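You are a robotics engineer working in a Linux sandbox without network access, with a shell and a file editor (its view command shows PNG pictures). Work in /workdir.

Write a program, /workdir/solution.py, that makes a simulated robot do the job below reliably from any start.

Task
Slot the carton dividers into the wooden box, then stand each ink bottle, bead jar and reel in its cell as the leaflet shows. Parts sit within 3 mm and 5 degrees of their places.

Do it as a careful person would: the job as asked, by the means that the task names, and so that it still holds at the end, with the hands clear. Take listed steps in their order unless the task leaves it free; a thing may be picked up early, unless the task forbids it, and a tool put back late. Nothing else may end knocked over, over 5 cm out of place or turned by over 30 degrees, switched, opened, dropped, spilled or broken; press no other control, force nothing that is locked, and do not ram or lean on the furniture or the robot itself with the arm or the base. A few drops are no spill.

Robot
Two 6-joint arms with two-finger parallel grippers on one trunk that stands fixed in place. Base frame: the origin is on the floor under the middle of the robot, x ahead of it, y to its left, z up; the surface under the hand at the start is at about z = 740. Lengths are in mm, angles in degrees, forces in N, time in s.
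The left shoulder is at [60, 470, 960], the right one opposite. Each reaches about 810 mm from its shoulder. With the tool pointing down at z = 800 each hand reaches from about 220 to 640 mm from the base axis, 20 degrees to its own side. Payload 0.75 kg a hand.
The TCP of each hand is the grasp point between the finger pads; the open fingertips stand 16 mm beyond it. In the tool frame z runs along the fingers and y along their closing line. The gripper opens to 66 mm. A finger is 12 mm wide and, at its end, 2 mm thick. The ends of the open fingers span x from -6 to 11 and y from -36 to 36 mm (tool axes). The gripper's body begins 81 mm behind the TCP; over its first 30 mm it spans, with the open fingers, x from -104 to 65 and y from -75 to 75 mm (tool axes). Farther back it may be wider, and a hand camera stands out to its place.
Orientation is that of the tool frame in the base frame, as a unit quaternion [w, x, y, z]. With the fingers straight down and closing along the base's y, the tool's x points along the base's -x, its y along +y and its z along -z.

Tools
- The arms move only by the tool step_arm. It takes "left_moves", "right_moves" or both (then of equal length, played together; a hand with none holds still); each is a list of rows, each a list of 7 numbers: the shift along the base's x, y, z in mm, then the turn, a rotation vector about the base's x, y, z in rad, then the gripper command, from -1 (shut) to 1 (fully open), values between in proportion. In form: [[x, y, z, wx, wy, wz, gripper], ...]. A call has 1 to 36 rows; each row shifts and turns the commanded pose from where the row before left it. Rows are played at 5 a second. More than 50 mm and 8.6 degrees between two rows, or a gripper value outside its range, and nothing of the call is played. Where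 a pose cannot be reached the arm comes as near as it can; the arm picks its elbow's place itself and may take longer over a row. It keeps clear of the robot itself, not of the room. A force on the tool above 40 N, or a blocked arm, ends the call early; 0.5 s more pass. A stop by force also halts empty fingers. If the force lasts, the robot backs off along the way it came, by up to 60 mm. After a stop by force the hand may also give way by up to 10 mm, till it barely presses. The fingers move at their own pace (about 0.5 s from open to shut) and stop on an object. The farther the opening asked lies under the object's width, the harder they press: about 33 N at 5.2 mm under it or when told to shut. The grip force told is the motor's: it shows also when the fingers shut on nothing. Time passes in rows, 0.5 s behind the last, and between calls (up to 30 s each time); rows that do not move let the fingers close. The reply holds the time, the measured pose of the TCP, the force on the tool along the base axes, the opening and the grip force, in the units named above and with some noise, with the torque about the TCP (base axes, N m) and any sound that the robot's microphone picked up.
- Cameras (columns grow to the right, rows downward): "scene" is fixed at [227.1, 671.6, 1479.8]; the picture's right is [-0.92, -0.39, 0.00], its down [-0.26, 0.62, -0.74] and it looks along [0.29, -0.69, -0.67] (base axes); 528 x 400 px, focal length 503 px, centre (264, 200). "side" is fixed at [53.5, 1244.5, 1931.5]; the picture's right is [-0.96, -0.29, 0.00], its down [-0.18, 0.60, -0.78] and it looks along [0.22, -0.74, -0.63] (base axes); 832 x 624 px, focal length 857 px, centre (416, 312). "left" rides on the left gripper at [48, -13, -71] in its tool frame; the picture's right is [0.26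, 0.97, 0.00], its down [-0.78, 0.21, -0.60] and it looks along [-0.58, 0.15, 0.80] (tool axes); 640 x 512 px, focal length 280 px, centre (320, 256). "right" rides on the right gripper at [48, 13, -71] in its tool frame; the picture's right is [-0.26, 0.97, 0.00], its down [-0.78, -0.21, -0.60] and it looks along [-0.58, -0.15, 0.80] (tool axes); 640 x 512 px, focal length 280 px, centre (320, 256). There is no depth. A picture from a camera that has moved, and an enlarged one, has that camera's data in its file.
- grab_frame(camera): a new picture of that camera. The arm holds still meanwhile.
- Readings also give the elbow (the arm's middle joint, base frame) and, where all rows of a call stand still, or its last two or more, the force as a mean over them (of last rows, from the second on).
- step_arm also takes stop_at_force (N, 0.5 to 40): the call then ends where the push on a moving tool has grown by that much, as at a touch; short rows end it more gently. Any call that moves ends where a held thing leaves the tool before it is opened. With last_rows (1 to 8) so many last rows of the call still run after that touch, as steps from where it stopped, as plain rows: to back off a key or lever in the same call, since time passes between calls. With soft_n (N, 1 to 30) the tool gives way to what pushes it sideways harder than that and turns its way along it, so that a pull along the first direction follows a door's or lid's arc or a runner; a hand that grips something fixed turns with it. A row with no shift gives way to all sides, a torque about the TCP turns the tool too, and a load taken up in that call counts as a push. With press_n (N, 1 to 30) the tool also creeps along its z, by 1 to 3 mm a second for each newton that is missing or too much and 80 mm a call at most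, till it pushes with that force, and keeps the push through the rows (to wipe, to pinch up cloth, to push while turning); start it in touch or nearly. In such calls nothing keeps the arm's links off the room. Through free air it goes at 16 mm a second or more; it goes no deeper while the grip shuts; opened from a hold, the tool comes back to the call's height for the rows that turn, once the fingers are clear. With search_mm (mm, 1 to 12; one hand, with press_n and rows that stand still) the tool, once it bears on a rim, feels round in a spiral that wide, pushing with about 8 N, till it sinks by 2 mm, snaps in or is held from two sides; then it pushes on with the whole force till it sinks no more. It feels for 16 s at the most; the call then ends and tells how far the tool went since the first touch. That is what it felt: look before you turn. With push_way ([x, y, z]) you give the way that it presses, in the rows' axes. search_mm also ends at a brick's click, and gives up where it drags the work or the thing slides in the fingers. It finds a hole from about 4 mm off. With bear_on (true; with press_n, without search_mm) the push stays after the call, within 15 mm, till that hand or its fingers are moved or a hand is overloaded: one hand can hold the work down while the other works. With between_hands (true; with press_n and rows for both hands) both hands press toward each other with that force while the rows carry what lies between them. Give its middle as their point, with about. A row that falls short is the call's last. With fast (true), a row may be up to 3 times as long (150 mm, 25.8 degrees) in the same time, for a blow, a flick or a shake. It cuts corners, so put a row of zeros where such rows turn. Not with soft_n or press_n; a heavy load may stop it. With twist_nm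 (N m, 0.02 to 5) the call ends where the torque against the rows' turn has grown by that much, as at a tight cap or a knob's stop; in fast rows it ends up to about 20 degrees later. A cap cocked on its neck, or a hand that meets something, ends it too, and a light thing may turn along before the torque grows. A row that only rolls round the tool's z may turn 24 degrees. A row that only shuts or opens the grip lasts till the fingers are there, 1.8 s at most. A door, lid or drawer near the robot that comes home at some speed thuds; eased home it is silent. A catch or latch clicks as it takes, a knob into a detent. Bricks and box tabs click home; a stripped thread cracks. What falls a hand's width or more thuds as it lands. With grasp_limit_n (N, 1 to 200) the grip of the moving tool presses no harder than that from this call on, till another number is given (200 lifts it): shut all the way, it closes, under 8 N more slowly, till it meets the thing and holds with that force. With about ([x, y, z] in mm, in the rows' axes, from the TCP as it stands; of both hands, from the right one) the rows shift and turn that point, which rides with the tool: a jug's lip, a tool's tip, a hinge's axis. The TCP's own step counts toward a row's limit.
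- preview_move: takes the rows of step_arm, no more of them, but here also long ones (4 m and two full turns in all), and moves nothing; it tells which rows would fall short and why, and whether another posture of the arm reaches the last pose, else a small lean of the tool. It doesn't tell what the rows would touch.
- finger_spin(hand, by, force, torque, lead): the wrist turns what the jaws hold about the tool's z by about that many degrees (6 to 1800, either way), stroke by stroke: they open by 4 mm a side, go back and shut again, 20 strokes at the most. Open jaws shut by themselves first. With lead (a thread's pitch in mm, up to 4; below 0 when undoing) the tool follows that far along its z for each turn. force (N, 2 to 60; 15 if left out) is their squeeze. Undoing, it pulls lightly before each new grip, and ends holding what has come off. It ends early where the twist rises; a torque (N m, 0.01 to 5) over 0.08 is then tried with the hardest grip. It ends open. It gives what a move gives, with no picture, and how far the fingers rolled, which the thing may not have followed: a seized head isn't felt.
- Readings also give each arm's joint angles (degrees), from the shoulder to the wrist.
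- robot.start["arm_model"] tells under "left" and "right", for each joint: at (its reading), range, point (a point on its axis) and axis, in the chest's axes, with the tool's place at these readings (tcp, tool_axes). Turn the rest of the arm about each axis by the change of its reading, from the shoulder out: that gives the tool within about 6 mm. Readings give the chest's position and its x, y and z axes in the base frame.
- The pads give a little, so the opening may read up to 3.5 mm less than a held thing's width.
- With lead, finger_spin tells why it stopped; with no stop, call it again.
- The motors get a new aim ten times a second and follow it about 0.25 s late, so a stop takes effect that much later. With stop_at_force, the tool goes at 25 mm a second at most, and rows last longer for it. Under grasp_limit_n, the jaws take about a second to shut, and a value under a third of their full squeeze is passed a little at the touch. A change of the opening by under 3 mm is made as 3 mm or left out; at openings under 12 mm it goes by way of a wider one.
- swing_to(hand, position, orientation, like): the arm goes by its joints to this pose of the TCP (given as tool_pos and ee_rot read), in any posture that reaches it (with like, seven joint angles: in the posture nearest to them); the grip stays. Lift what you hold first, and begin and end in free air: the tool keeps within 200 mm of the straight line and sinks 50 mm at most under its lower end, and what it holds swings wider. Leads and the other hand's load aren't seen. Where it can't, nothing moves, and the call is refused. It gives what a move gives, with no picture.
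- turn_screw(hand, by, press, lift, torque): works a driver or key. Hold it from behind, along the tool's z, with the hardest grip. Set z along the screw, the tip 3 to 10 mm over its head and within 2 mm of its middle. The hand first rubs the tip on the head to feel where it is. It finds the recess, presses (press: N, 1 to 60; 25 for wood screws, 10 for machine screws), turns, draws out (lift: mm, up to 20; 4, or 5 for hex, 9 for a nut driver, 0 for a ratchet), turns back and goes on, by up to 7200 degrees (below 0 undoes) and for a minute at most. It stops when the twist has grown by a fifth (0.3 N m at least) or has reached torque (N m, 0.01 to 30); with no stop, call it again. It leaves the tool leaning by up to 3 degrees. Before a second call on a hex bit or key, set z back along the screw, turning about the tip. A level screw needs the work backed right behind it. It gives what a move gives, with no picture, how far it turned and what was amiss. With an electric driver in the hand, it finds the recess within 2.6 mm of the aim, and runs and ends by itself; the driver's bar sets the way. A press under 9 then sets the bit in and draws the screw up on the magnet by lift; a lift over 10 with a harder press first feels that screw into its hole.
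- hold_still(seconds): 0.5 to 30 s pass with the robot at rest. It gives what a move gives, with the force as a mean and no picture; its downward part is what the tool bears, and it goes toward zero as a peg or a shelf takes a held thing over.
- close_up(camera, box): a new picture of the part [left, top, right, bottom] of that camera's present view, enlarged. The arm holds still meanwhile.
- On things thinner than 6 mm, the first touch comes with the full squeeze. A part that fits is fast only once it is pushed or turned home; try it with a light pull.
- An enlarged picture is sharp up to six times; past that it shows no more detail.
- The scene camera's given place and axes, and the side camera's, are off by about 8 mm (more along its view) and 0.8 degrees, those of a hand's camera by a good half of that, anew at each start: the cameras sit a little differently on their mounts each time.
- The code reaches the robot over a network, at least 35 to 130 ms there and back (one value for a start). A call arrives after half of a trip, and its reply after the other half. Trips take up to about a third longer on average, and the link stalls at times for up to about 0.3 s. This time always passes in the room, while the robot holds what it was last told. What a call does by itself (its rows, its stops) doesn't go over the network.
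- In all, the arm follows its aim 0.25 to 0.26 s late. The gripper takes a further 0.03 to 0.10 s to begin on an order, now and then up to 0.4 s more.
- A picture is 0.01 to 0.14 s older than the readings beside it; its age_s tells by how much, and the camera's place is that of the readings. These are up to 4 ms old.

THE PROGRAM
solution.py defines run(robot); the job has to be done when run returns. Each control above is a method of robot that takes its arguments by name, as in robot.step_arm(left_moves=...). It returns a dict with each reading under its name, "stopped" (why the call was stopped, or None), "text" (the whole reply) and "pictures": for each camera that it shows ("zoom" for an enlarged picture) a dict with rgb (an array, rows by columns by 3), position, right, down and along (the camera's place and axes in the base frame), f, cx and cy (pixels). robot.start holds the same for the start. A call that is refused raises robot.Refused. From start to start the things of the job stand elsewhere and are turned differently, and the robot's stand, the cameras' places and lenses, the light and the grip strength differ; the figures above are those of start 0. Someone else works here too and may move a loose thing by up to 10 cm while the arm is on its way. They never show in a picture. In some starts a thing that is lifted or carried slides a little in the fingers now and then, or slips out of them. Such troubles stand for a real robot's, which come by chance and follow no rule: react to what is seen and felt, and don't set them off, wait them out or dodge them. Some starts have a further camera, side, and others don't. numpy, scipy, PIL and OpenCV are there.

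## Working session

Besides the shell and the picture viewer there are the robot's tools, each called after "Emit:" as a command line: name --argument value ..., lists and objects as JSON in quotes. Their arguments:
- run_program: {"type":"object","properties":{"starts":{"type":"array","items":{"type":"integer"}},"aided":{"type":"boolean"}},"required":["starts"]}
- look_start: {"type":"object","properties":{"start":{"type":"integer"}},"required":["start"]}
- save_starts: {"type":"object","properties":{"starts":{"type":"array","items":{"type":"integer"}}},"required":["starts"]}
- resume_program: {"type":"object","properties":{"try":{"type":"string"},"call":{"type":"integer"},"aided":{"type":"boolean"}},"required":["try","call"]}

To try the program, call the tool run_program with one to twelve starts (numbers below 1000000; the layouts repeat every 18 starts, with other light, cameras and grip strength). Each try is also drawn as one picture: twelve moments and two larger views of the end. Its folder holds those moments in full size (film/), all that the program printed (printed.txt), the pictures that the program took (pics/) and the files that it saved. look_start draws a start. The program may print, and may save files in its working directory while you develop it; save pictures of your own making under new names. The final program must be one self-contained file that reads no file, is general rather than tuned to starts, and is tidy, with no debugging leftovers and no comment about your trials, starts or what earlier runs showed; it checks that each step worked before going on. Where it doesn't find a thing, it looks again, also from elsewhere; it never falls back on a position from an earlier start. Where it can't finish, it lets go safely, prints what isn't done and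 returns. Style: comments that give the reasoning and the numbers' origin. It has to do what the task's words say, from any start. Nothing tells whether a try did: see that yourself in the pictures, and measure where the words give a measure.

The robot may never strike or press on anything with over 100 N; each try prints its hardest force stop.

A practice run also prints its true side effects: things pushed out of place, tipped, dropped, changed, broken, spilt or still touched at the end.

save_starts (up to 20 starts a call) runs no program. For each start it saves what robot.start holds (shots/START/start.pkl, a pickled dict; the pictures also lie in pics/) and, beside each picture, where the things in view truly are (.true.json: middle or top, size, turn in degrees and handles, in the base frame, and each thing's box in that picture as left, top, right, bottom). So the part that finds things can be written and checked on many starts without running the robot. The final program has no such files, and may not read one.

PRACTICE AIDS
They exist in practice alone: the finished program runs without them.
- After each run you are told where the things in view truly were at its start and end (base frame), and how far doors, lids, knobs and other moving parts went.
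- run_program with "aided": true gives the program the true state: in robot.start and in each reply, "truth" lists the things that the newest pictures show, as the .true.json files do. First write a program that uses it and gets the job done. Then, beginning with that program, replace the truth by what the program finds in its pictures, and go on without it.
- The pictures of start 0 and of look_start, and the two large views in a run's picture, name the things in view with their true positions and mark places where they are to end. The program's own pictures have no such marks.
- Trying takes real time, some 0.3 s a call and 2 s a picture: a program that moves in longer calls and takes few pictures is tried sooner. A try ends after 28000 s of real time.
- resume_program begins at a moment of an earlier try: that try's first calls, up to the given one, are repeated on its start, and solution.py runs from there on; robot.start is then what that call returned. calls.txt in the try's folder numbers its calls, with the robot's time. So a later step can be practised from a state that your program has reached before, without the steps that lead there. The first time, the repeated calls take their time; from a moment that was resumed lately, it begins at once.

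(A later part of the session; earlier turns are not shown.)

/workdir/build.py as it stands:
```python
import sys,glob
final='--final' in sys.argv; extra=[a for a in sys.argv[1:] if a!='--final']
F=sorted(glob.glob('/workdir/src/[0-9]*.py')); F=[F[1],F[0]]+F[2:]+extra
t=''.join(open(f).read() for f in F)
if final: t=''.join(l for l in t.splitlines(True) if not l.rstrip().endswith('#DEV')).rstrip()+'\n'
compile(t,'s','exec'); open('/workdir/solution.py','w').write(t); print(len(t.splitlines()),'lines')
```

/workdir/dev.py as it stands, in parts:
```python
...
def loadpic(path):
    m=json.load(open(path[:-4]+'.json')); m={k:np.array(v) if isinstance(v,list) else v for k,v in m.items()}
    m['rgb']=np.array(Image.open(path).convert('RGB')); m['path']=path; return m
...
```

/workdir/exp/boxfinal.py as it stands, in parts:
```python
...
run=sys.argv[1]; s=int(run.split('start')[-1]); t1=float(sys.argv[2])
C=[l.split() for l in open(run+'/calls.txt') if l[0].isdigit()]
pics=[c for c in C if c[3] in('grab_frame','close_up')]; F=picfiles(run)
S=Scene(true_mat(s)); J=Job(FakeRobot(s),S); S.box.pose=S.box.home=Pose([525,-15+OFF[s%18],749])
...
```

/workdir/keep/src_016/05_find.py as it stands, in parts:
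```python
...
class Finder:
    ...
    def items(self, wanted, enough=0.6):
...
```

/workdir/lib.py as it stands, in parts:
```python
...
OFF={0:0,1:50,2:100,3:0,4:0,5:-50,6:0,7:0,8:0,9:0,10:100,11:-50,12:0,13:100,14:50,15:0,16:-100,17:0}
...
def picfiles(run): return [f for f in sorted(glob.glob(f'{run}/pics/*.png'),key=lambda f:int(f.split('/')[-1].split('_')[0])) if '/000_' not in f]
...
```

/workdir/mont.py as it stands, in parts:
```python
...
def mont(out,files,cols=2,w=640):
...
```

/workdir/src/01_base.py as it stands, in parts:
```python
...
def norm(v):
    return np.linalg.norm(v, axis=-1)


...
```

```bash
cd /workdir && python3 build.py --final && cp solution.py keep/final_028.py && rm -rf keep/src_028 && cp -r src keep/src_028 && diff keep/final_026.py solution.py; grep -nE '#DEV|say\(|note\(|pickle|open\(' solution.py; python3 -m py_compile solution.py && echo compiled; awk 'length>130' solution.py | wc -l
```

```text
2290 lines
1981,1988c1981,1992
<         box, give = self.scene.box, limits(2.5, 0, 0, 4)
<         for _ in range(10):
<             if norm(box.home(box.hull) - box.pose(box.hull)).max() > 1:
<                 # The hand leads the box by the play in the grooves and the give of the fingers.
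<                 lead = np.clip(arm.held.pose.minus(box.pose @ seat), -give, give)
<                 goal = (box.home @ seat).nudged(lead).shifted(2.5 * Z) @ arm.hold.inv()
<                 self.check(arm, arm.nudge(goal, limits(0.3, 1.2, 0.6, 0.15), arm.hold.p))
<                 self.inspect(arm)
---
>         box, give, trim = self.scene.box, limits(2.5, 0, 0, 4), arm.trim
>         cells = np.array([item.home.p for item in self.scene.items])
>         # The soft arm moves the box in jerks of a millimetre or more, so with each try a little more will do.
>         for within in np.linspace(0.7, 1.4, 24):
>             if norm(box.home(cells) - box.pose(cells)).max() < within:
>                 break
>             # The hand leads the box by the play in the grooves and the give of the fingers.
>             lead = np.clip(arm.held.pose.minus(box.pose @ seat), -give, give)
>             goal = (box.home @ seat).nudged(lead).shifted(2.5 * Z) @ arm.hold.inv()
>             self.check(arm, arm.nudge(goal, limits(0.3, 1.2, 0.6, 0.15), arm.hold.p))
>             self.inspect(arm)
>         arm.trim = trim     # what it has learnt since is the box's drag, which would jerk the hand aside as it opens
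compiled
0
```

Emit:
run_program --starts '[238,239,240,241,242,243,244,245,246,247,248,249]'

```text
start 238: the program ran to its end; ended at 998 s after 732 calls; force stops 0; side effects: none; picture: runs/028_start238/film.png
truly, at the start (base frame, mm): long divider middle [565.0, 245.0, 760.0], turned -90.0 degrees; long divider middle [605.0, 245.0, 760.0], turned -90.0 degrees; short divider middle [445.0, 245.0, 760.0], turned -90.0 degrees; short divider middle [485.0, 245.0, 760.0], turned -90.0 degrees; short divider middle [525.0, 245.0, 760.0], turned -90.0 degrees; red ink bottle middle [633.0, -76.0, 778.0], turned 160.0 degrees; yellow ink bottle middle [292.0, -79.0, 769.0], turned -37.0 degrees; green ink bottle middle [739.0, -353.0, 756.0], turned -89.0 degrees; blue ink bottle middle [604.0, -272.0, 778.0], turned -48.0 degrees; pink bead jar middle [480.0, -291.0, 772.0], turned 178.0 degrees; teal bead jar middle [647.0, 46.0, 772.0], turned 143.0 degrees; purple bead jar middle [510.0, -237.0, 772.0], turned -90.0 degrees; orange bead jar middle [673.0, -176.0, 772.0], turned -121.0 degrees; white thread reel middle [662.0, -242.0, 775.0], turned -122.0 degrees; brown thread reel middle [546.0, -183.0, 775.0], turned 91.0 degrees; grey thread reel middle [530.0, -360.0, 775.0], turned -162.0 degrees
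truly, at the end (base frame, mm): long divider middle [502.0, -15.0, 765.0], turned -91.0 degrees; long divider middle [547.0, -16.0, 765.0], turned -90.0 degrees; short divider middle [526.0, 30.0, 765.0], turned 0.0 degrees; short divider middle [524.0, -61.0, 765.0], turned 0.0 degrees; short divider middle [525.0, -15.0, 765.0], turned 0.0 degrees; red ink bottle middle [571.0, 51.0, 783.0], turned -151.0 degrees; yellow ink bottle middle [570.0, 6.0, 783.0], turned 36.0 degrees; green ink bottle middle [571.0, -39.0, 783.0], turned -82.0 degrees; blue ink bottle middle [571.0, -84.0, 783.0], turned -29.0 degrees; pink bead jar middle [526.0, 52.0, 777.0], turned -26.0 degrees; teal bead jar middle [524.0, 7.0, 777.0], turned 167.0 degrees; purple bead jar middle [525.0, -38.0, 777.0], turned -96.0 degrees; orange bead jar middle [524.0, -83.0, 777.0], turned -72.0 degrees; white thread reel middle [481.0, 52.0, 780.0], turned -62.0 degrees; brown thread reel middle [479.0, 7.0, 780.0], turned 116.0 degrees; grey thread reel middle [479.0, -37.0, 780.0], turned -113.0 degrees
All parts are in place.

start 239: the program ran to its end; ended at 1047 s after 774 calls; force stops 0; side effects: none; picture: runs/028_start239/film.png
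truly, at the start (base frame, mm): long divider middle [565.0, 195.0, 760.0], turned -90.0 degrees; long divider middle [605.0, 195.0, 760.0], turned -90.0 degrees; short divider middle [445.0, 195.0, 760.0], turned -90.0 degrees; short divider middle [485.0, 195.0, 760.0], turned -90.0 degrees; short divider middle [525.0, 195.0, 760.0], turned -90.0 degrees; red ink bottle middle [672.0, -198.0, 778.0], turned -2.0 degrees; yellow ink bottle middle [401.0, -193.0, 778.0], turned 80.0 degrees; green ink bottle middle [714.0, -330.0, 769.0], turned -138.0 degrees; blue ink bottle middle [652.0, -437.0, 778.0], turned 125.0 degrees; pink bead jar middle [378.0, -412.0, 763.0], turned -154.0 degrees; teal bead jar middle [636.0, 62.0, 772.0], turned -140.0 degrees; purple bead jar middle [505.0, -272.0, 772.0], turned 125.0 degrees; orange bead jar middle [582.0, -240.0, 772.0], turned 58.0 degrees; white thread reel middle [672.0, -117.0, 775.0], turned -5.0 degrees; brown thread reel middle [667.0, -272.0, 775.0], turned 85.0 degrees; grey thread reel middle [642.0, -345.0, 775.0], turned 48.0 degrees
truly, at the end (base frame, mm): long divider middle [548.0, -65.0, 765.0], turned -90.0 degrees; long divider middle [503.0, -64.0, 765.0], turned -90.0 degrees; short divider middle [526.0, -19.0, 765.0], turned 0.0 degrees; short divider middle [526.0, -64.0, 765.0], turned 0.0 degrees; short divider middle [525.0, -109.0, 765.0], turned -180.0 degrees; red ink bottle middle [571.0, 3.0, 783.0], turned -41.0 degrees; yellow ink bottle middle [570.0, -43.0, 783.0], turned 51.0 degrees; green ink bottle middle [572.0, -88.0, 783.0], turned -162.0 degrees; blue ink bottle middle [571.0, -132.0, 783.0], turned 107.0 degrees; pink bead jar middle [525.0, 3.0, 777.0], turned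 0.0 degrees; teal bead jar middle [525.0, -42.0, 777.0], turned -122.0 degrees; purple bead jar middle [526.0, -88.0, 777.0], turned -174.0 degrees; orange bead jar middle [525.0, -132.0, 777.0], turned 113.0 degrees; white thread reel middle [481.0, 4.0, 780.0], turned -52.0 degrees; brown thread reel middle [481.0, -42.0, 780.0], turned 70.0 degrees; grey thread reel middle [480.0, -86.0, 780.0], turned 73.0 degrees
While bringing the short divider: the box is not where it was.
While bringing the blue bottle: the brown reel is not where it was.
While bringing the purple jar: the purple jar slipped out of the right hand.
All parts are in place.

start 240: the program ran to its end; ended at 988 s after 680 calls; force stops 0; side effects: none; picture: runs/028_start240/film.png
truly, at the start (base frame, mm): long divider middle [565.0, 245.0, 760.0], turned -90.0 degrees; long divider middle [605.0, 245.0, 760.0], turned -90.0 degrees; short divider middle [445.0, 245.0, 760.0], turned -90.0 degrees; short divider middle [485.0, 245.0, 760.0], turned -90.0 degrees; short divider middle [525.0, 245.0, 760.0], turned -90.0 degrees; red ink bottle middle [650.0, -60.0, 778.0], turned 122.0 degrees; yellow ink bottle middle [335.0, -29.0, 769.0], turned 140.0 degrees; green ink bottle middle [748.0, -308.0, 756.0], turned -88.0 degrees; blue ink bottle middle [599.0, -261.0, 778.0], turned 74.0 degrees; pink bead jar middle [377.0, -255.0, 763.0], turned -98.0 degrees; teal bead jar middle [637.0, -143.0, 772.0], turned 43.0 degrees; purple bead jar middle [510.0, -237.0, 772.0], turned -90.0 degrees; orange bead jar middle [580.0, -175.0, 772.0], turned -90.0 degrees; white thread reel middle [650.0, -237.0, 775.0], turned -90.0 degrees; brown thread reel middle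 [664.0, 20.0, 775.0], turned 148.0 degrees; grey thread reel middle [676.0, -377.0, 775.0], turned 178.0 degrees
truly, at the end (base frame, mm): long divider middle [547.0, -15.0, 765.0], turned -90.0 degrees; long divider middle [502.0, -15.0, 765.0], turned -90.0 degrees; short divider middle [525.0, 30.0, 765.0], turned 0.0 degrees; short divider middle [524.0, -14.0, 765.0], turned 180.0 degrees; short divider middle [524.0, -59.0, 765.0], turned 0.0 degrees; red ink bottle middle [570.0, 52.0, 783.0], turned 165.0 degrees; yellow ink bottle middle [570.0, 9.0, 783.0], turned -117.0 degrees; green ink bottle middle [569.0, -37.0, 783.0], turned 129.0 degrees; blue ink bottle middle [570.0, -82.0, 783.0], turned 38.0 degrees; pink bead jar middle [524.0, 54.0, 777.0], turned -118.0 degrees; teal bead jar middle [524.0, 7.0, 777.0], turned 91.0 degrees; purple bead jar middle [523.0, -37.0, 777.0], turned -109.0 degrees; orange bead jar middle [523.0, -82.0, 777.0], turned -41.0 degrees; white thread reel middle [480.0, 53.0, 780.0], turned -79.0 degrees; brown thread reel middle [480.0, 8.0, 780.0], turned -164.0 degrees; grey thread reel middle [479.0, -37.0, 780.0], turned -134.0 degrees
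All parts are in place.

start 241: the program ran to its end; ended at 1192 s after 889 calls; force stops 0; side effects: none; picture: runs/028_start241/film.png
truly, at the start (base frame, mm): long divider middle [565.0, 245.0, 760.0], turned -90.0 degrees; long divider middle [605.0, 245.0, 760.0], turned -90.0 degrees; short divider middle [445.0, 245.0, 760.0], turned -90.0 degrees; short divider middle [485.0, 245.0, 760.0], turned -90.0 degrees; short divider middle [525.0, 245.0, 760.0], turned -90.0 degrees; red ink bottle middle [649.0, -202.0, 778.0], turned -19.0 degrees; yellow ink bottle middle [304.0, -29.0, 769.0], turned 56.0 degrees; green ink bottle middle [593.0, -283.0, 778.0], turned -79.0 degrees; blue ink bottle middle [510.0, -330.0, 778.0], turned -90.0 degrees; pink bead jar middle [296.0, -264.0, 763.0], turned 177.0 degrees; teal bead jar middle [633.0, 0.0, 772.0], turned 62.0 degrees; purple bead jar middle [525.0, -193.0, 772.0], turned 100.0 degrees; orange bead jar middle [580.0, -175.0, 772.0], turned -90.0 degrees; white thread reel middle [681.0, -68.0, 775.0], turned 54.0 degrees; brown thread reel middle [672.0, -148.0, 775.0], turned -99.0 degrees; grey thread reel middle [601.0, -371.0, 775.0], turned 31.0 degrees
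truly, at the end (base frame, mm): long divider middle [548.0, -14.0, 765.0], turned -90.0 degrees; long divider middle [503.0, -15.0, 765.0], turned -90.0 degrees; short divider middle [525.0, 30.0, 765.0], turned 0.0 degrees; short divider middle [525.0, -15.0, 765.0], turned 0.0 degrees; short divider middle [526.0, -60.0, 765.0], turned 0.0 degrees; red ink bottle middle [570.0, 52.0, 783.0], turned -24.0 degrees; yellow ink bottle middle [570.0, 9.0, 783.0], turned 141.0 degrees; green ink bottle middle [571.0, -37.0, 783.0], turned 28.0 degrees; blue ink bottle middle [570.0, -82.0, 783.0], turned -95.0 degrees; pink bead jar middle [525.0, 54.0, 777.0], turned 135.0 degrees; teal bead jar middle [525.0, 8.0, 777.0], turned 52.0 degrees; purple bead jar middle [526.0, -37.0, 777.0], turned 161.0 degrees; orange bead jar middle [526.0, -82.0, 777.0], turned -35.0 degrees; white thread reel middle [480.0, 53.0, 780.0], turned 79.0 degrees; brown thread reel middle [481.0, 8.0, 780.0], turned -134.0 degrees; grey thread reel middle [481.0, -38.0, 780.0], turned 76.0 degrees
While bringing the long divider: the divider does not go into its grooves.
All parts are in place.

start 242: the program ran to its end; ended at 940 s after 674 calls; force stops 0; side effects: none; picture: runs/028_start242/film.png
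truly, at the start (base frame, mm): long divider middle [565.0, 245.0, 760.0], turned -90.0 degrees; long divider middle [605.0, 245.0, 760.0], turned -90.0 degrees; short divider middle [445.0, 245.0, 760.0], turned -90.0 degrees; short divider middle [485.0, 245.0, 760.0], turned -90.0 degrees; short divider middle [525.0, 245.0, 760.0], turned -90.0 degrees; red ink bottle middle [580.0, -237.0, 778.0], turned -90.0 degrees; yellow ink bottle middle [344.0, -31.0, 769.0], turned 152.0 degrees; green ink bottle middle [570.0, -347.0, 778.0], turned 12.0 degrees; blue ink bottle middle [643.0, -375.0, 778.0], turned -76.0 degrees; pink bead jar middle [412.0, -372.0, 772.0], turned -47.0 degrees; teal bead jar middle [631.0, -70.0, 772.0], turned 180.0 degrees; purple bead jar middle [510.0, -237.0, 772.0], turned -90.0 degrees; orange bead jar middle [543.0, -163.0, 772.0], turned 159.0 degrees; white thread reel middle [650.0, -237.0, 775.0], turned -90.0 degrees; brown thread reel middle [634.0, -10.0, 775.0], turned 14.0 degrees; grey thread reel middle [624.0, -309.0, 775.0], turned 2.0 degrees
truly, at the end (base frame, mm): long divider middle [502.0, -15.0, 765.0], turned -90.0 degrees; long divider middle [547.0, -15.0, 765.0], turned -90.0 degrees; short divider middle [525.0, 30.0, 765.0], turned 0.0 degrees; short divider middle [525.0, -59.0, 765.0], turned 0.0 degrees; short divider middle [524.0, -15.0, 765.0], turned 0.0 degrees; red ink bottle middle [568.0, 52.0, 783.0], turned -96.0 degrees; yellow ink bottle middle [569.0, 8.0, 783.0], turned -111.0 degrees; green ink bottle middle [569.0, -37.0, 783.0], turned 120.0 degrees; blue ink bottle middle [568.0, -82.0, 783.0], turned -88.0 degrees; pink bead jar middle [524.0, 53.0, 777.0], turned 140.0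 degrees; teal bead jar middle [524.0, 8.0, 777.0], turned 163.0 degrees; purple bead jar middle [524.0, -37.0, 777.0], turned -95.0 degrees; orange bead jar middle [524.0, -82.0, 777.0], turned -152.0 degrees; white thread reel middle [479.0, 53.0, 780.0], turned -77.0 degrees; brown thread reel middle [480.0, 7.0, 780.0], turned -10.0 degrees; grey thread reel middle [479.0, -37.0, 780.0], turned 45.0 degrees
All parts are in place.

start 243: the program ran to its end; ended at 1029 s after 767 calls; force stops 0; side effects: none; picture: runs/028_start243/film.png
truly, at the start (base frame, mm): long divider middle [565.0, 245.0, 760.0], turned -90.0 degrees; long divider middle [605.0, 245.0, 760.0], turned -90.0 degrees; short divider middle [445.0, 245.0, 760.0], turned -90.0 degrees; short divider middle [485.0, 245.0, 760.0], turned -90.0 degrees; short divider middle [525.0, 245.0, 760.0], turned -90.0 degrees; red ink bottle middle [580.0, -237.0, 778.0], turned -90.0 degrees; yellow ink bottle middle [398.0, -26.0, 778.0], turned 39.0 degrees; green ink bottle middle [583.0, -375.0, 778.0], turned -157.0 degrees; blue ink bottle middle [525.0, -365.0, 778.0], turned 105.0 degrees; pink bead jar middle [468.0, -275.0, 772.0], turned 178.0 degrees; teal bead jar middle [587.0, -162.0, 772.0], turned 53.0 degrees; purple bead jar middle [641.0, -41.0, 772.0], turned -159.0 degrees; orange bead jar middle [631.0, 107.0, 772.0], turned 10.0 degrees; white thread reel middle [684.0, -127.0, 775.0], turned -87.0 degrees; brown thread reel middle [510.0, -175.0, 775.0], turned -90.0 degrees; grey thread reel middle [522.0, -306.0, 775.0], turned -86.0 degrees
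truly, at the end (base frame, mm): long divider middle [502.0, -15.0, 765.0], turned -90.0 degrees; long divider middle [547.0, -15.0, 765.0], turned -90.0 degrees; short divider middle [525.0, 30.0, 765.0], turned 0.0 degrees; short divider middle [525.0, -15.0, 765.0], turned 0.0 degrees; short divider middle [524.0, -60.0, 765.0], turned 180.0 degrees; red ink bottle middle [570.0, 53.0, 783.0], turned -120.0 degrees; yellow ink bottle middle [570.0, 8.0, 783.0], turned 123.0 degrees; green ink bottle middle [568.0, -38.0, 783.0], turned -57.0 degrees; blue ink bottle middle [569.0, -83.0, 783.0], turned 63.0 degrees; pink bead jar middle [524.0, 53.0, 777.0], turned 172.0 degrees; teal bead jar middle [525.0, 7.0, 777.0], turned 83.0 degrees; purple bead jar middle [524.0, -37.0, 777.0], turned -147.0 degrees; orange bead jar middle [525.0, -83.0, 777.0], turned -64.0 degrees; white thread reel middle [480.0, 53.0, 780.0], turned -38.0 degrees; brown thread reel middle [479.0, 8.0, 780.0], turned -60.0 degrees; grey thread reel middle [480.0, -37.0, 780.0], turned -34.0 degrees
While bringing the green bottle: the green bottle slipped out of the right hand.
While bringing the green bottle: the green bottle slipped out of the right hand.
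While bringing the blue bottle: the blue bottle slipped out of the right hand.
While bringing the orange jar: the orange jar is not where it was.
All parts are in place.

start 244: the program ran to its end; ended at 911 s after 675 calls; force stops 0; side effects: none; picture: runs/028_start244/film.png
truly, at the start (base frame, mm): long divider middle [565.0, 345.0, 760.0], turned -90.0 degrees; long divider middle [605.0, 345.0, 760.0], turned -90.0 degrees; short divider middle [445.0, 345.0, 760.0], turned -90.0 degrees; short divider middle [485.0, 345.0, 760.0], turned -90.0 degrees; short divider middle [525.0, 345.0, 760.0], turned -90.0 degrees; red ink bottle middle [672.0, -113.0, 778.0], turned -114.0 degrees; yellow ink bottle middle [291.0, -31.0, 769.0], turned -35.0 degrees; green ink bottle middle [574.0, -278.0, 778.0], turned -12.0 degrees; blue ink bottle middle [672.0, -293.0, 778.0], turned 18.0 degrees; pink bead jar middle [320.0, -186.0, 763.0], turned -171.0 degrees; teal bead jar middle [648.0, -51.0, 772.0], turned -6.0 degrees; purple bead jar middle [657.0, 27.0, 772.0], turned 109.0 degrees; orange bead jar middle [638.0, 182.0, 772.0], turned -51.0 degrees; white thread reel middle [667.0, 124.0, 775.0], turned -57.0 degrees; brown thread reel middle [591.0, -63.0, 775.0], turned 71.0 degrees; grey thread reel middle [553.0, -217.0, 775.0], turned -177.0 degrees
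truly, at the end (base frame, mm): long divider middle [503.0, 85.0, 765.0], turned 90.0 degrees; long divider middle [548.0, 85.0, 765.0], turned -90.0 degrees; short divider middle [525.0, 130.0, 765.0], turned 0.0 degrees; short divider middle [525.0, 85.0, 765.0], turned 0.0 degrees; short divider middle [525.0, 40.0, 765.0], turned 0.0 degrees; red ink bottle middle [570.0, 152.0, 783.0], turned -62.0 degrees; yellow ink bottle middle [570.0, 107.0, 783.0], turned 79.0 degrees; green ink bottle middle [571.0, 62.0, 783.0], turned 103.0 degrees; blue ink bottle middle [571.0, 17.0, 783.0], turned 81.0 degrees; pink bead jar middle [526.0, 152.0, 777.0], turned -165.0 degrees; teal bead jar middle [525.0, 107.0, 777.0], turned 25.0 degrees; purple bead jar middle [525.0, 63.0, 777.0], turned 78.0 degrees; orange bead jar middle [524.0, 18.0, 777.0], turned -87.0 degrees; white thread reel middle [481.0, 153.0, 780.0], turned 51.0 degrees; brown thread reel middle [481.0, 107.0, 780.0], turned 101.0 degrees; grey thread reel middle [480.0, 62.0, 780.0], turned -88.0 degrees
All parts are in place.

start 245: the program ran to its end; ended at 1040 s after 772 calls; force stops 0; side effects: none; picture: runs/028_start245/film.png
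truly, at the start (base frame, mm): long divider middle [565.0, 195.0, 760.0], turned -90.0 degrees; long divider middle [605.0, 195.0, 760.0], turned -90.0 degrees; short divider middle [445.0, 195.0, 760.0], turned -90.0 degrees; short divider middle [485.0, 195.0, 760.0], turned -90.0 degrees; short divider middle [525.0, 195.0, 760.0], turned -90.0 degrees; red ink bottle middle [630.0, -79.0, 778.0], turned 9.0 degrees; yellow ink bottle middle [400.0, -194.0, 778.0], turned -80.0 degrees; green ink bottle middle [740.0, -415.0, 756.0], turned -84.0 degrees; blue ink bottle middle [536.0, -395.0, 778.0], turned -26.0 degrees; pink bead jar middle [473.0, -334.0, 772.0], turned 106.0 degrees; teal bead jar middle [635.0, -235.0, 772.0], turned 167.0 degrees; purple bead jar middle [660.0, -157.0, 772.0], turned 139.0 degrees; orange bead jar middle [580.0, -225.0, 772.0], turned -90.0 degrees; white thread reel middle [650.0, -287.0, 775.0], turned -90.0 degrees; brown thread reel middle [510.0, -225.0, 775.0], turned -90.0 degrees; grey thread reel middle [640.0, -420.0, 775.0], turned -28.0 degrees
truly, at the end (base frame, mm): long divider middle [548.0, -65.0, 765.0], turned -90.0 degrees; long divider middle [503.0, -65.0, 765.0], turned -90.0 degrees; short divider middle [526.0, -20.0, 765.0], turned 0.0 degrees; short divider middle [525.0, -65.0, 765.0], turned -1.0 degrees; short divider middle [525.0, -110.0, 765.0], turned 180.0 degrees; red ink bottle middle [572.0, 3.0, 783.0], turned 45.0 degrees; yellow ink bottle middle [570.0, -42.0, 783.0], turned -116.0 degrees; green ink bottle middle [571.0, -87.0, 783.0], turned 122.0 degrees; blue ink bottle middle [570.0, -132.0, 783.0], turned -3.0 degrees; pink bead jar middle [526.0, 2.0, 777.0], turned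 100.0 degrees; teal bead jar middle [526.0, -44.0, 777.0], turned -163.0 degrees; purple bead jar middle [524.0, -88.0, 777.0], turned 167.0 degrees; orange bead jar middle [525.0, -132.0, 777.0], turned -36.0 degrees; white thread reel middle [482.0, 3.0, 780.0], turned -36.0 degrees; brown thread reel middle [480.0, -43.0, 780.0], turned -78.0 degrees; grey thread reel middle [481.0, -87.0, 780.0], turned 14.0 degrees
While bringing the green bottle: the green bottle slipped out of the right hand.
All parts are in place.

start 246: the program ran to its end; ended at 951 s after 692 calls; force stops 0; side effects: none; picture: runs/028_start246/film.png
truly, at the start (base frame, mm): long divider middle [565.0, 245.0, 760.0], turned -90.0 degrees; long divider middle [605.0, 245.0, 760.0], turned -90.0 degrees; short divider middle [445.0, 245.0, 760.0], turned -90.0 degrees; short divider middle [485.0, 245.0, 760.0], turned -90.0 degrees; short divider middle [525.0, 245.0, 760.0], turned -90.0 degrees; red ink bottle middle [643.0, -111.0, 778.0], turned 147.0 degrees; yellow ink bottle middle [398.0, -94.0, 778.0], turned -151.0 degrees; green ink bottle middle [582.0, -377.0, 778.0], turned -95.0 degrees; blue ink bottle middle [712.0, -319.0, 769.0], turned 71.0 degrees; pink bead jar middle [404.0, -348.0, 772.0], turned 102.0 degrees; teal bead jar middle [639.0, 39.0, 772.0], turned -149.0 degrees; purple bead jar middle [531.0, -227.0, 772.0], turned -65.0 degrees; orange bead jar middle [580.0, -175.0, 772.0], turned -90.0 degrees; white thread reel middle [650.0, -237.0, 775.0], turned -90.0 degrees; brown thread reel middle [510.0, -175.0, 775.0], turned -90.0 degrees; grey thread reel middle [595.0, -265.0, 775.0], turned -42.0 degrees
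truly, at the end (base frame, mm): long divider middle [502.0, -15.0, 765.0], turned -90.0 degrees; long divider middle [547.0, -15.0, 765.0], turned -90.0 degrees; short divider middle [525.0, 30.0, 765.0], turned 0.0 degrees; short divider middle [524.0, -60.0, 765.0], turned 0.0 degrees; short divider middle [525.0, -14.0, 765.0], turned 0.0 degrees; red ink bottle middle [569.0, 52.0, 783.0], turned -167.0 degrees; yellow ink bottle middle [569.0, 9.0, 783.0], turned -116.0 degrees; green ink bottle middle [569.0, -38.0, 783.0], turned 42.0 degrees; blue ink bottle middle [569.0, -83.0, 783.0], turned 70.0 degrees; pink bead jar middle [525.0, 53.0, 777.0], turned -69.0 degrees; teal bead jar middle [525.0, 7.0, 777.0], turned -120.0 degrees; purple bead jar middle [525.0, -37.0, 777.0], turned -70.0 degrees; orange bead jar middle [524.0, -82.0, 777.0], turned -37.0 degrees; white thread reel middle [479.0, 53.0, 780.0], turned -79.0 degrees; brown thread reel middle [480.0, 9.0, 780.0], turned -61.0 degrees; grey thread reel middle [480.0, -38.0, 780.0], turned 6.0 degrees
While bringing the blue bottle: the blue bottle does not go into its cell.
All parts are in place.

start 247: the program ran to its end; ended at 992 s after 707 calls; force stops 0; side effects: none; picture: runs/028_start247/film.png
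truly, at the start (base frame, mm): long divider middle [565.0, 345.0, 760.0], turned -90.0 degrees; long divider middle [605.0, 345.0, 760.0], turned -90.0 degrees; short divider middle [445.0, 345.0, 760.0], turned -90.0 degrees; short divider middle [485.0, 345.0, 760.0], turned -90.0 degrees; short divider middle [525.0, 345.0, 760.0], turned -90.0 degrees; red ink bottle middle [653.0, 55.0, 778.0], turned -155.0 degrees; yellow ink bottle middle [282.0, 55.0, 769.0], turned -106.0 degrees; green ink bottle middle [634.0, -239.0, 778.0], turned -106.0 degrees; blue ink bottle middle [560.0, -152.0, 778.0], turned -165.0 degrees; pink bead jar middle [351.0, -282.0, 757.0], turned -90.0 degrees; teal bead jar middle [665.0, -38.0, 772.0], turned -40.0 degrees; purple bead jar middle [510.0, -137.0, 772.0], turned -90.0 degrees; orange bead jar middle [673.0, 200.0, 772.0], turned -32.0 degrees; white thread reel middle [650.0, -137.0, 775.0], turned -90.0 degrees; brown thread reel middle [510.0, -75.0, 775.0], turned -90.0 degrees; grey thread reel middle [593.0, -334.0, 756.0], turned -180.0 degrees
truly, at the end (base frame, mm): long divider middle [503.0, 85.0, 765.0], turned 90.0 degrees; long divider middle [548.0, 85.0, 765.0], turned -90.0 degrees; short divider middle [525.0, 130.0, 765.0], turned 0.0 degrees; short divider middle [525.0, 85.0, 765.0], turned 180.0 degrees; short divider middle [525.0, 40.0, 765.0], turned 0.0 degrees; red ink bottle middle [571.0, 152.0, 783.0], turned -126.0 degrees; yellow ink bottle middle [570.0, 108.0, 783.0], turned 50.0 degrees; green ink bottle middle [571.0, 61.0, 783.0], turned -59.0 degrees; blue ink bottle middle [570.0, 16.0, 783.0], turned -106.0 degrees; pink bead jar middle [525.0, 153.0, 777.0], turned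 110.0 degrees; teal bead jar middle [525.0, 107.0, 777.0], turned -28.0 degrees; purple bead jar middle [525.0, 63.0, 777.0], turned -24.0 degrees; orange bead jar middle [526.0, 17.0, 777.0], turned -74.0 degrees; white thread reel middle [481.0, 152.0, 780.0], turned 19.0 degrees; brown thread reel middle [480.0, 108.0, 780.0], turned -48.0 degrees; grey thread reel middle [481.0, 63.0, 780.0], turned -83.0 degrees
All parts are in place.

start 248: the program ran to its end; ended at 1058 s after 728 calls; force stops 0; side effects: none; picture: runs/028_start248/film.png
truly, at the start (base frame, mm): long divider middle [565.0, 295.0, 760.0], turned -90.0 degrees; long divider middle [605.0, 295.0, 760.0], turned -90.0 degrees; short divider middle [445.0, 295.0, 760.0], turned -90.0 degrees; short divider middle [485.0, 295.0, 760.0], turned -90.0 degrees; short divider middle [525.0, 295.0, 760.0], turned -90.0 degrees; red ink bottle middle [605.0, -187.0, 778.0], turned -99.0 degrees; yellow ink bottle middle [376.0, -67.0, 769.0], turned -166.0 degrees; green ink bottle middle [527.0, -297.0, 778.0], turned 99.0 degrees; blue ink bottle middle [588.0, -271.0, 778.0], turned -158.0 degrees; pink bead jar middle [409.0, -156.0, 772.0], turned -90.0 degrees; teal bead jar middle [669.0, 30.0, 772.0], turned -124.0 degrees; purple bead jar middle [510.0, -187.0, 772.0], turned -90.0 degrees; orange bead jar middle [644.0, 91.0, 772.0], turned -112.0 degrees; white thread reel middle [566.0, -97.0, 775.0], turned 48.0 degrees; brown thread reel middle [639.0, -87.0, 775.0], turned 165.0 degrees; grey thread reel middle [734.0, -308.0, 756.0], turned 90.0 degrees
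truly, at the end (base frame, mm): long divider middle [503.0, 35.0, 765.0], turned -90.0 degrees; long divider middle [548.0, 35.0, 765.0], turned -90.0 degrees; short divider middle [526.0, 80.0, 765.0], turned 0.0 degrees; short divider middle [525.0, 35.0, 765.0], turned -1.0 degrees; short divider middle [525.0, -10.0, 765.0], turned 0.0 degrees; red ink bottle middle [572.0, 102.0, 783.0], turned 76.0 degrees; yellow ink bottle middle [571.0, 58.0, 783.0], turned -117.0 degrees; green ink bottle middle [570.0, 11.0, 783.0], turned -147.0 degrees; blue ink bottle middle [570.0, -33.0, 783.0], turned -67.0 degrees; pink bead jar middle [526.0, 103.0, 777.0], turned -120.0 degrees; teal bead jar middle [525.0, 57.0, 777.0], turned -111.0 degrees; purple bead jar middle [524.0, 13.0, 777.0], turned -119.0 degrees; orange bead jar middle [525.0, -33.0, 777.0], turned -130.0 degrees; white thread reel middle [481.0, 103.0, 780.0], turned 108.0 degrees; brown thread reel middle [481.0, 58.0, 780.0], turned 179.0 degrees; grey thread reel middle [480.0, 12.0, 780.0], turned -141.0 degrees
All parts are in place.

start 249: the program ran to its end; ended at 824 s after 590 calls; force stops 0; side effects: none; picture: runs/028_start249/film.png
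truly, at the start (base frame, mm): long divider middle [565.0, 245.0, 760.0], turned -90.0 degrees; long divider middle [605.0, 245.0, 760.0], turned -90.0 degrees; short divider middle [445.0, 245.0, 760.0], turned -90.0 degrees; short divider middle [485.0, 245.0, 760.0], turned -90.0 degrees; short divider middle [525.0, 245.0, 760.0], turned -90.0 degrees; red ink bottle middle [580.0, -237.0, 778.0], turned -90.0 degrees; yellow ink bottle middle [340.0, -88.0, 769.0], turned -88.0 degrees; green ink bottle middle [625.0, -392.0, 778.0], turned -6.0 degrees; blue ink bottle middle [571.0, -354.0, 778.0], turned -153.0 degrees; pink bead jar middle [301.0, -227.0, 763.0], turned -18.0 degrees; teal bead jar middle [646.0, -129.0, 772.0], turned 1.0 degrees; purple bead jar middle [510.0, -237.0, 772.0], turned -90.0 degrees; orange bead jar middle [580.0, -175.0, 772.0], turned -90.0 degrees; white thread reel middle [650.0, -237.0, 775.0], turned -90.0 degrees; brown thread reel middle [631.0, -61.0, 775.0], turned 26.0 degrees; grey thread reel middle [663.0, -312.0, 775.0], turned -7.0 degrees
truly, at the end (base frame, mm): long divider middle [503.0, -15.0, 765.0], turned -91.0 degrees; long divider middle [548.0, -15.0, 765.0], turned -90.0 degrees; short divider middle [526.0, 31.0, 765.0], turned 0.0 degrees; short divider middle [525.0, -60.0, 765.0], turned 0.0 degrees; short divider middle [525.0, -14.0, 765.0], turned 0.0 degrees; red ink bottle middle [570.0, 52.0, 783.0], turned 18.0 degrees; yellow ink bottle middle [570.0, 6.0, 783.0], turned -10.0 degrees; green ink bottle middle [570.0, -38.0, 783.0], turned 101.0 degrees; blue ink bottle middle [570.0, -84.0, 783.0], turned 176.0 degrees; pink bead jar middle [525.0, 53.0, 777.0], turned -55.0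 degrees; teal bead jar middle [525.0, 9.0, 777.0], turned 19.0 degrees; purple bead jar middle [524.0, -38.0, 777.0], turned -103.0 degrees; orange bead jar middle [524.0, -82.0, 777.0], turned -30.0 degrees; white thread reel middle [481.0, 52.0, 780.0], turned -30.0 degrees; brown thread reel middle [480.0, 8.0, 780.0], turned -16.0 degrees; grey thread reel middle [480.0, -36.0, 780.0], turned 35.0 degrees
All parts are in place.
```

```bash
cd /workdir && ./py - <<'E'
from lib import *
D={238:"502 -15 547 -16 526 30 524 -61 525 -15 571 51 570 6 571 -39 571 -84 526 52 524 7 525 -38 524 -83 481 52 479 7 479 -37",
239:"548 -65 503 -64 526 -19 526 -64 525 -109 571 3 570 -43 572 -88 571 -132 525 3 525 -42 526 -88 525 -132 481 4 481 -42 480 -86",
240:"547 -15 502 -15 525 30 524 -14 524 -59 570 52 570 9 569 -37 570 -82 524 54 524 7 523 -37 523 -82 480 53 480 8 479 -37",
241:"548 -14 503 -15 525 30 525 -15 526 -60 570 52 570 9 571 -37 570 -82 525 54 525 8 526 -37 526 -82 480 53 481 8 481 -38",
242:"502 -15 547 -15 525 30 525 -59 524 -15 568 52 569 8 569 -37 568 -82 524 53 524 8 524 -37 524 -82 479 53 480 7 479 -37",
243:"502 -15 547 -15 525 30 525 -15 524 -60 570 53 570 8 568 -38 569 -83 524 53 525 7 524 -37 525 -83 480 53 479 8 480 -37",
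244:"503 85 548 85 525 130 525 85 525 40 570 152 570 107 571 62 571 17 526 152 525 107 525 63 524 18 481 153 481 107 480 62",
245:"548 -65 503 -65 526 -20 525 -65 525 -110 572 3 570 -42 571 -87 570 -132 526 2 526 -44 524 -88 525 -132 482 3 480 -43 481 -87",
246:"502 -15 547 -15 525 30 524 -60 525 -14 569 52 569 9 569 -38 569 -83 525 53 525 7 525 -37 524 -82 479 53 480 9 480 -38",
247:"503 85 548 85 525 130 525 85 525 40 571 152 570 108 571 61 570 16 525 153 525 107 525 63 526 17 481 152 480 108 481 63",
248:"503 35 548 35 526 80 525 35 525 -10 572 102 571 58 570 11 570 -33 526 103 525 57 524 13 525 -33 481 103 481 58 480 12",
249:"503 -15 548 -15 526 31 525 -60 525 -14 570 52 570 6 570 -38 570 -84 525 53 525 9 524 -38 524 -82 481 52 480 8 480 -36"}
div=np.array([(22.5,0),(-22.5,0),(0,45),(0,0),(0,-45)]); cell=np.array([((1-r)*45,(1.5-c)*45) for r in range(3) for c in range(4)])[:11]
ims=[]
for s,t in D.items():
    p=np.array(t.split(),float).reshape(-1,2)-[525,-15+OFF[s%18]]
    print(s,'dividers %.1f'%norm(p[:5,None]-div).min(1).max(),'items %.1f'%norm(p[5:]-cell).max(),'box',p[:5].mean(0))
    f=[f for f in picfiles(f'runs/028_start{s}') if 'zoom' in f][-1]; im=loadpic(f)['rgb'].copy(); cv2.putText(im,str(s),(8,40),0,1.3,(255,255,0),3); ims.append(im)
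mont('pics/end028.png',ims,4,440)
E
```

```text
238 dividers 1.4 items 1.8 box [-0.2 -0.4]
239 dividers 1.4 items 2.1 box [0.6 0.8]
240 dividers 1.4 items 2.1 box [-0.6  0.4]
241 dividers 1.1 items 1.5 box [0.4 0.2]
242 dividers 1.0 items 2.1 box [-0.4  0.2]
243 dividers 1.0 items 2.1 box [-0.4  0. ]
244 dividers 0.5 items 1.1 box [0.2 0. ]
245 dividers 1.0 items 2.1 box [0.4 0. ]
246 dividers 1.0 items 1.8 box [-0.4  0.2]
247 dividers 0.5 items 1.8 box [0.2 0. ]
248 dividers 1.0 items 2.1 box [0.4 0. ]
249 dividers 1.4 items 1.5 box [0.4 0.4]
```

View /workdir/pics/end028.png

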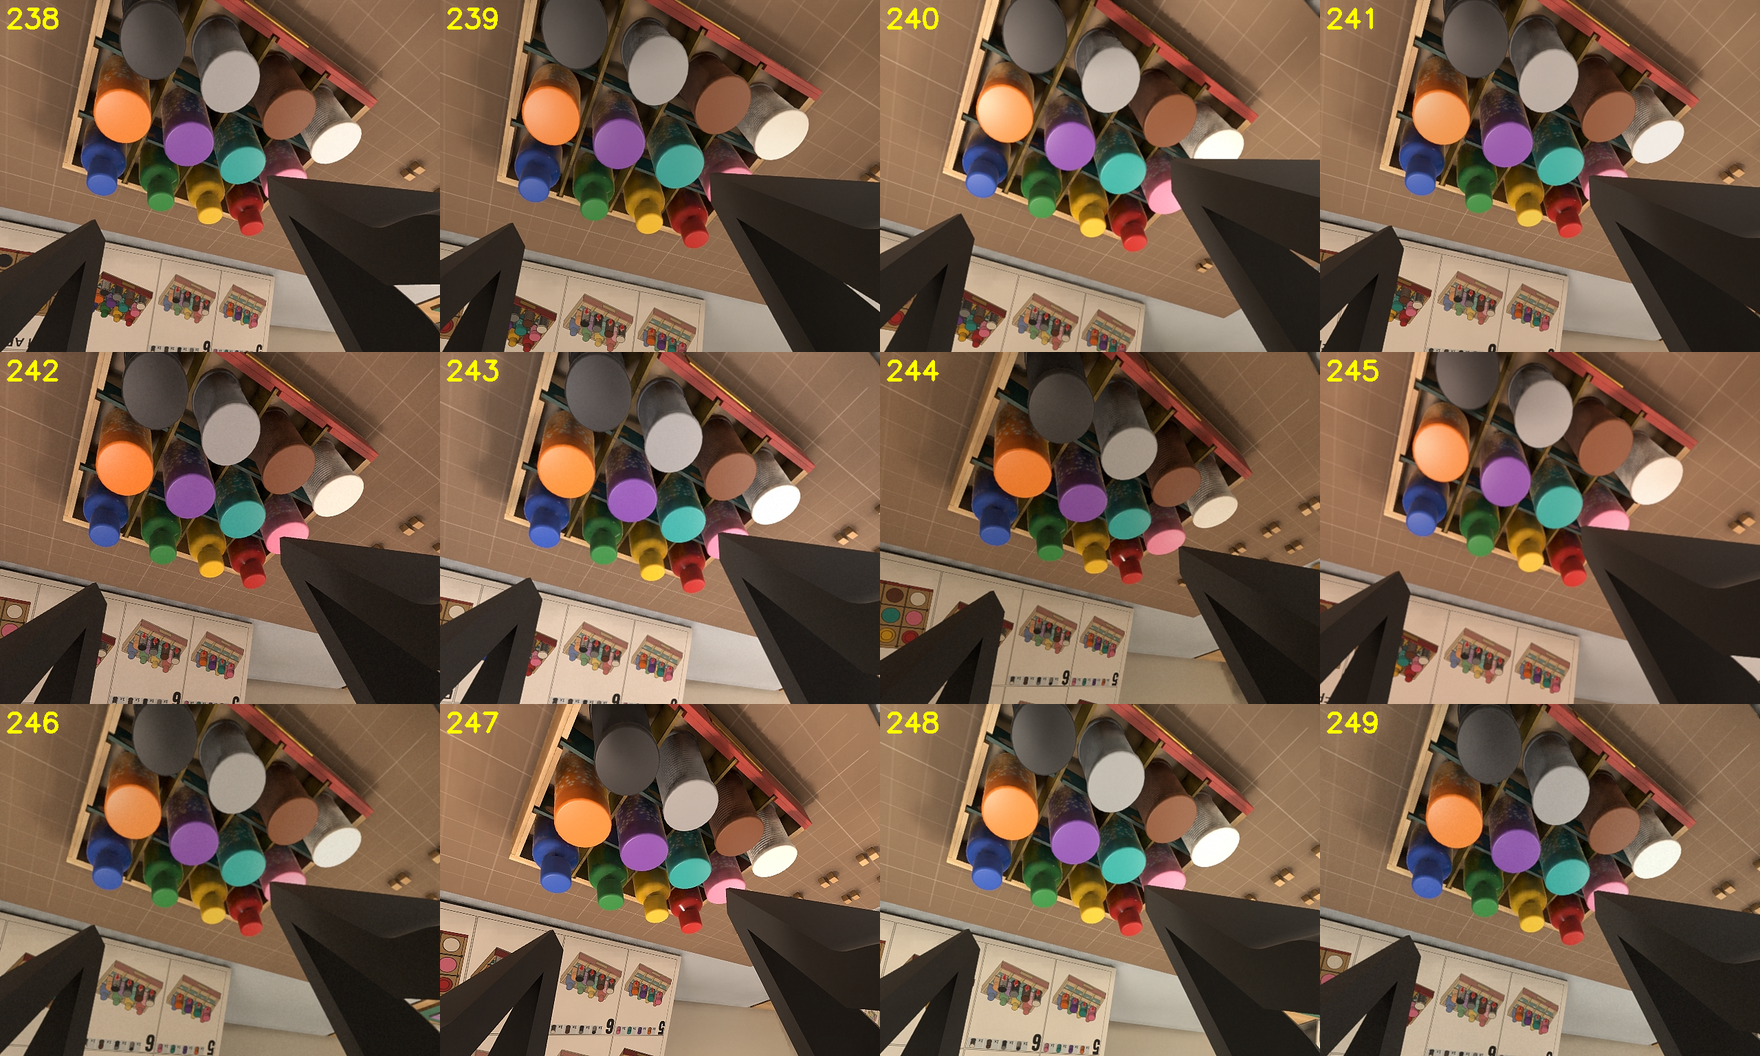

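```bash
cd /workdir && ./py - <<'E'
from lib import *
run='runs/028_start241'
C=[l.split() for l in open(run+'/calls.txt') if l[0].isdigit()]
pics=[c for c in C if c[3] in('grab_frame','close_up')]; F=picfiles(run)
Z_=[(c,f) for c,f in zip(pics,F) if c[3]=='close_up' and float(c[1])<300]
print([(c[0],c[1]) for c,f in Z_])
ims=[]
for c,f in Z_[:30]:
    im=loadpic(f)['rgb'].copy(); cv2.putText(im,c[1],(8,40),0,1.3,(255,255,0),3); ims.append(im)
mont('pics/d241.png',ims,6,320)
E
```

```text
[('52', '98.3'), ('55', '102.5'), ('58', '105.7'), ('62', '109.0'), ('65', '111.1'), ('68', '113.3'), ('71', '115.2'), ('75', '118.6'), ('83', '127.8'), ('86', '129.8'), ('90', '131.9'), ('99', '139.0'), ('103', '141.7'), ('110', '146.9'), ('113', '149.3'), ('118', '155.5'), ('139', '186.3'), ('142', '189.6'), ('146', '192.7'), ('149', '195.0'), ('153', '197.6'), ('158', '201.6'), ('161', '203.6'), ('165', '206.4'), ('170', '210.0'), ('173', '212.0'), ('177', '214.9'), ('182', '219.1'), ('185', '221.5'), ('188', '223.6'), ('192', '228.0'), ('205', '252.6'), ('208', '256.0'), ('212', '259.3'), ('215', '261.4'), ('218', '263.4'), ('222', '267.9')]
```

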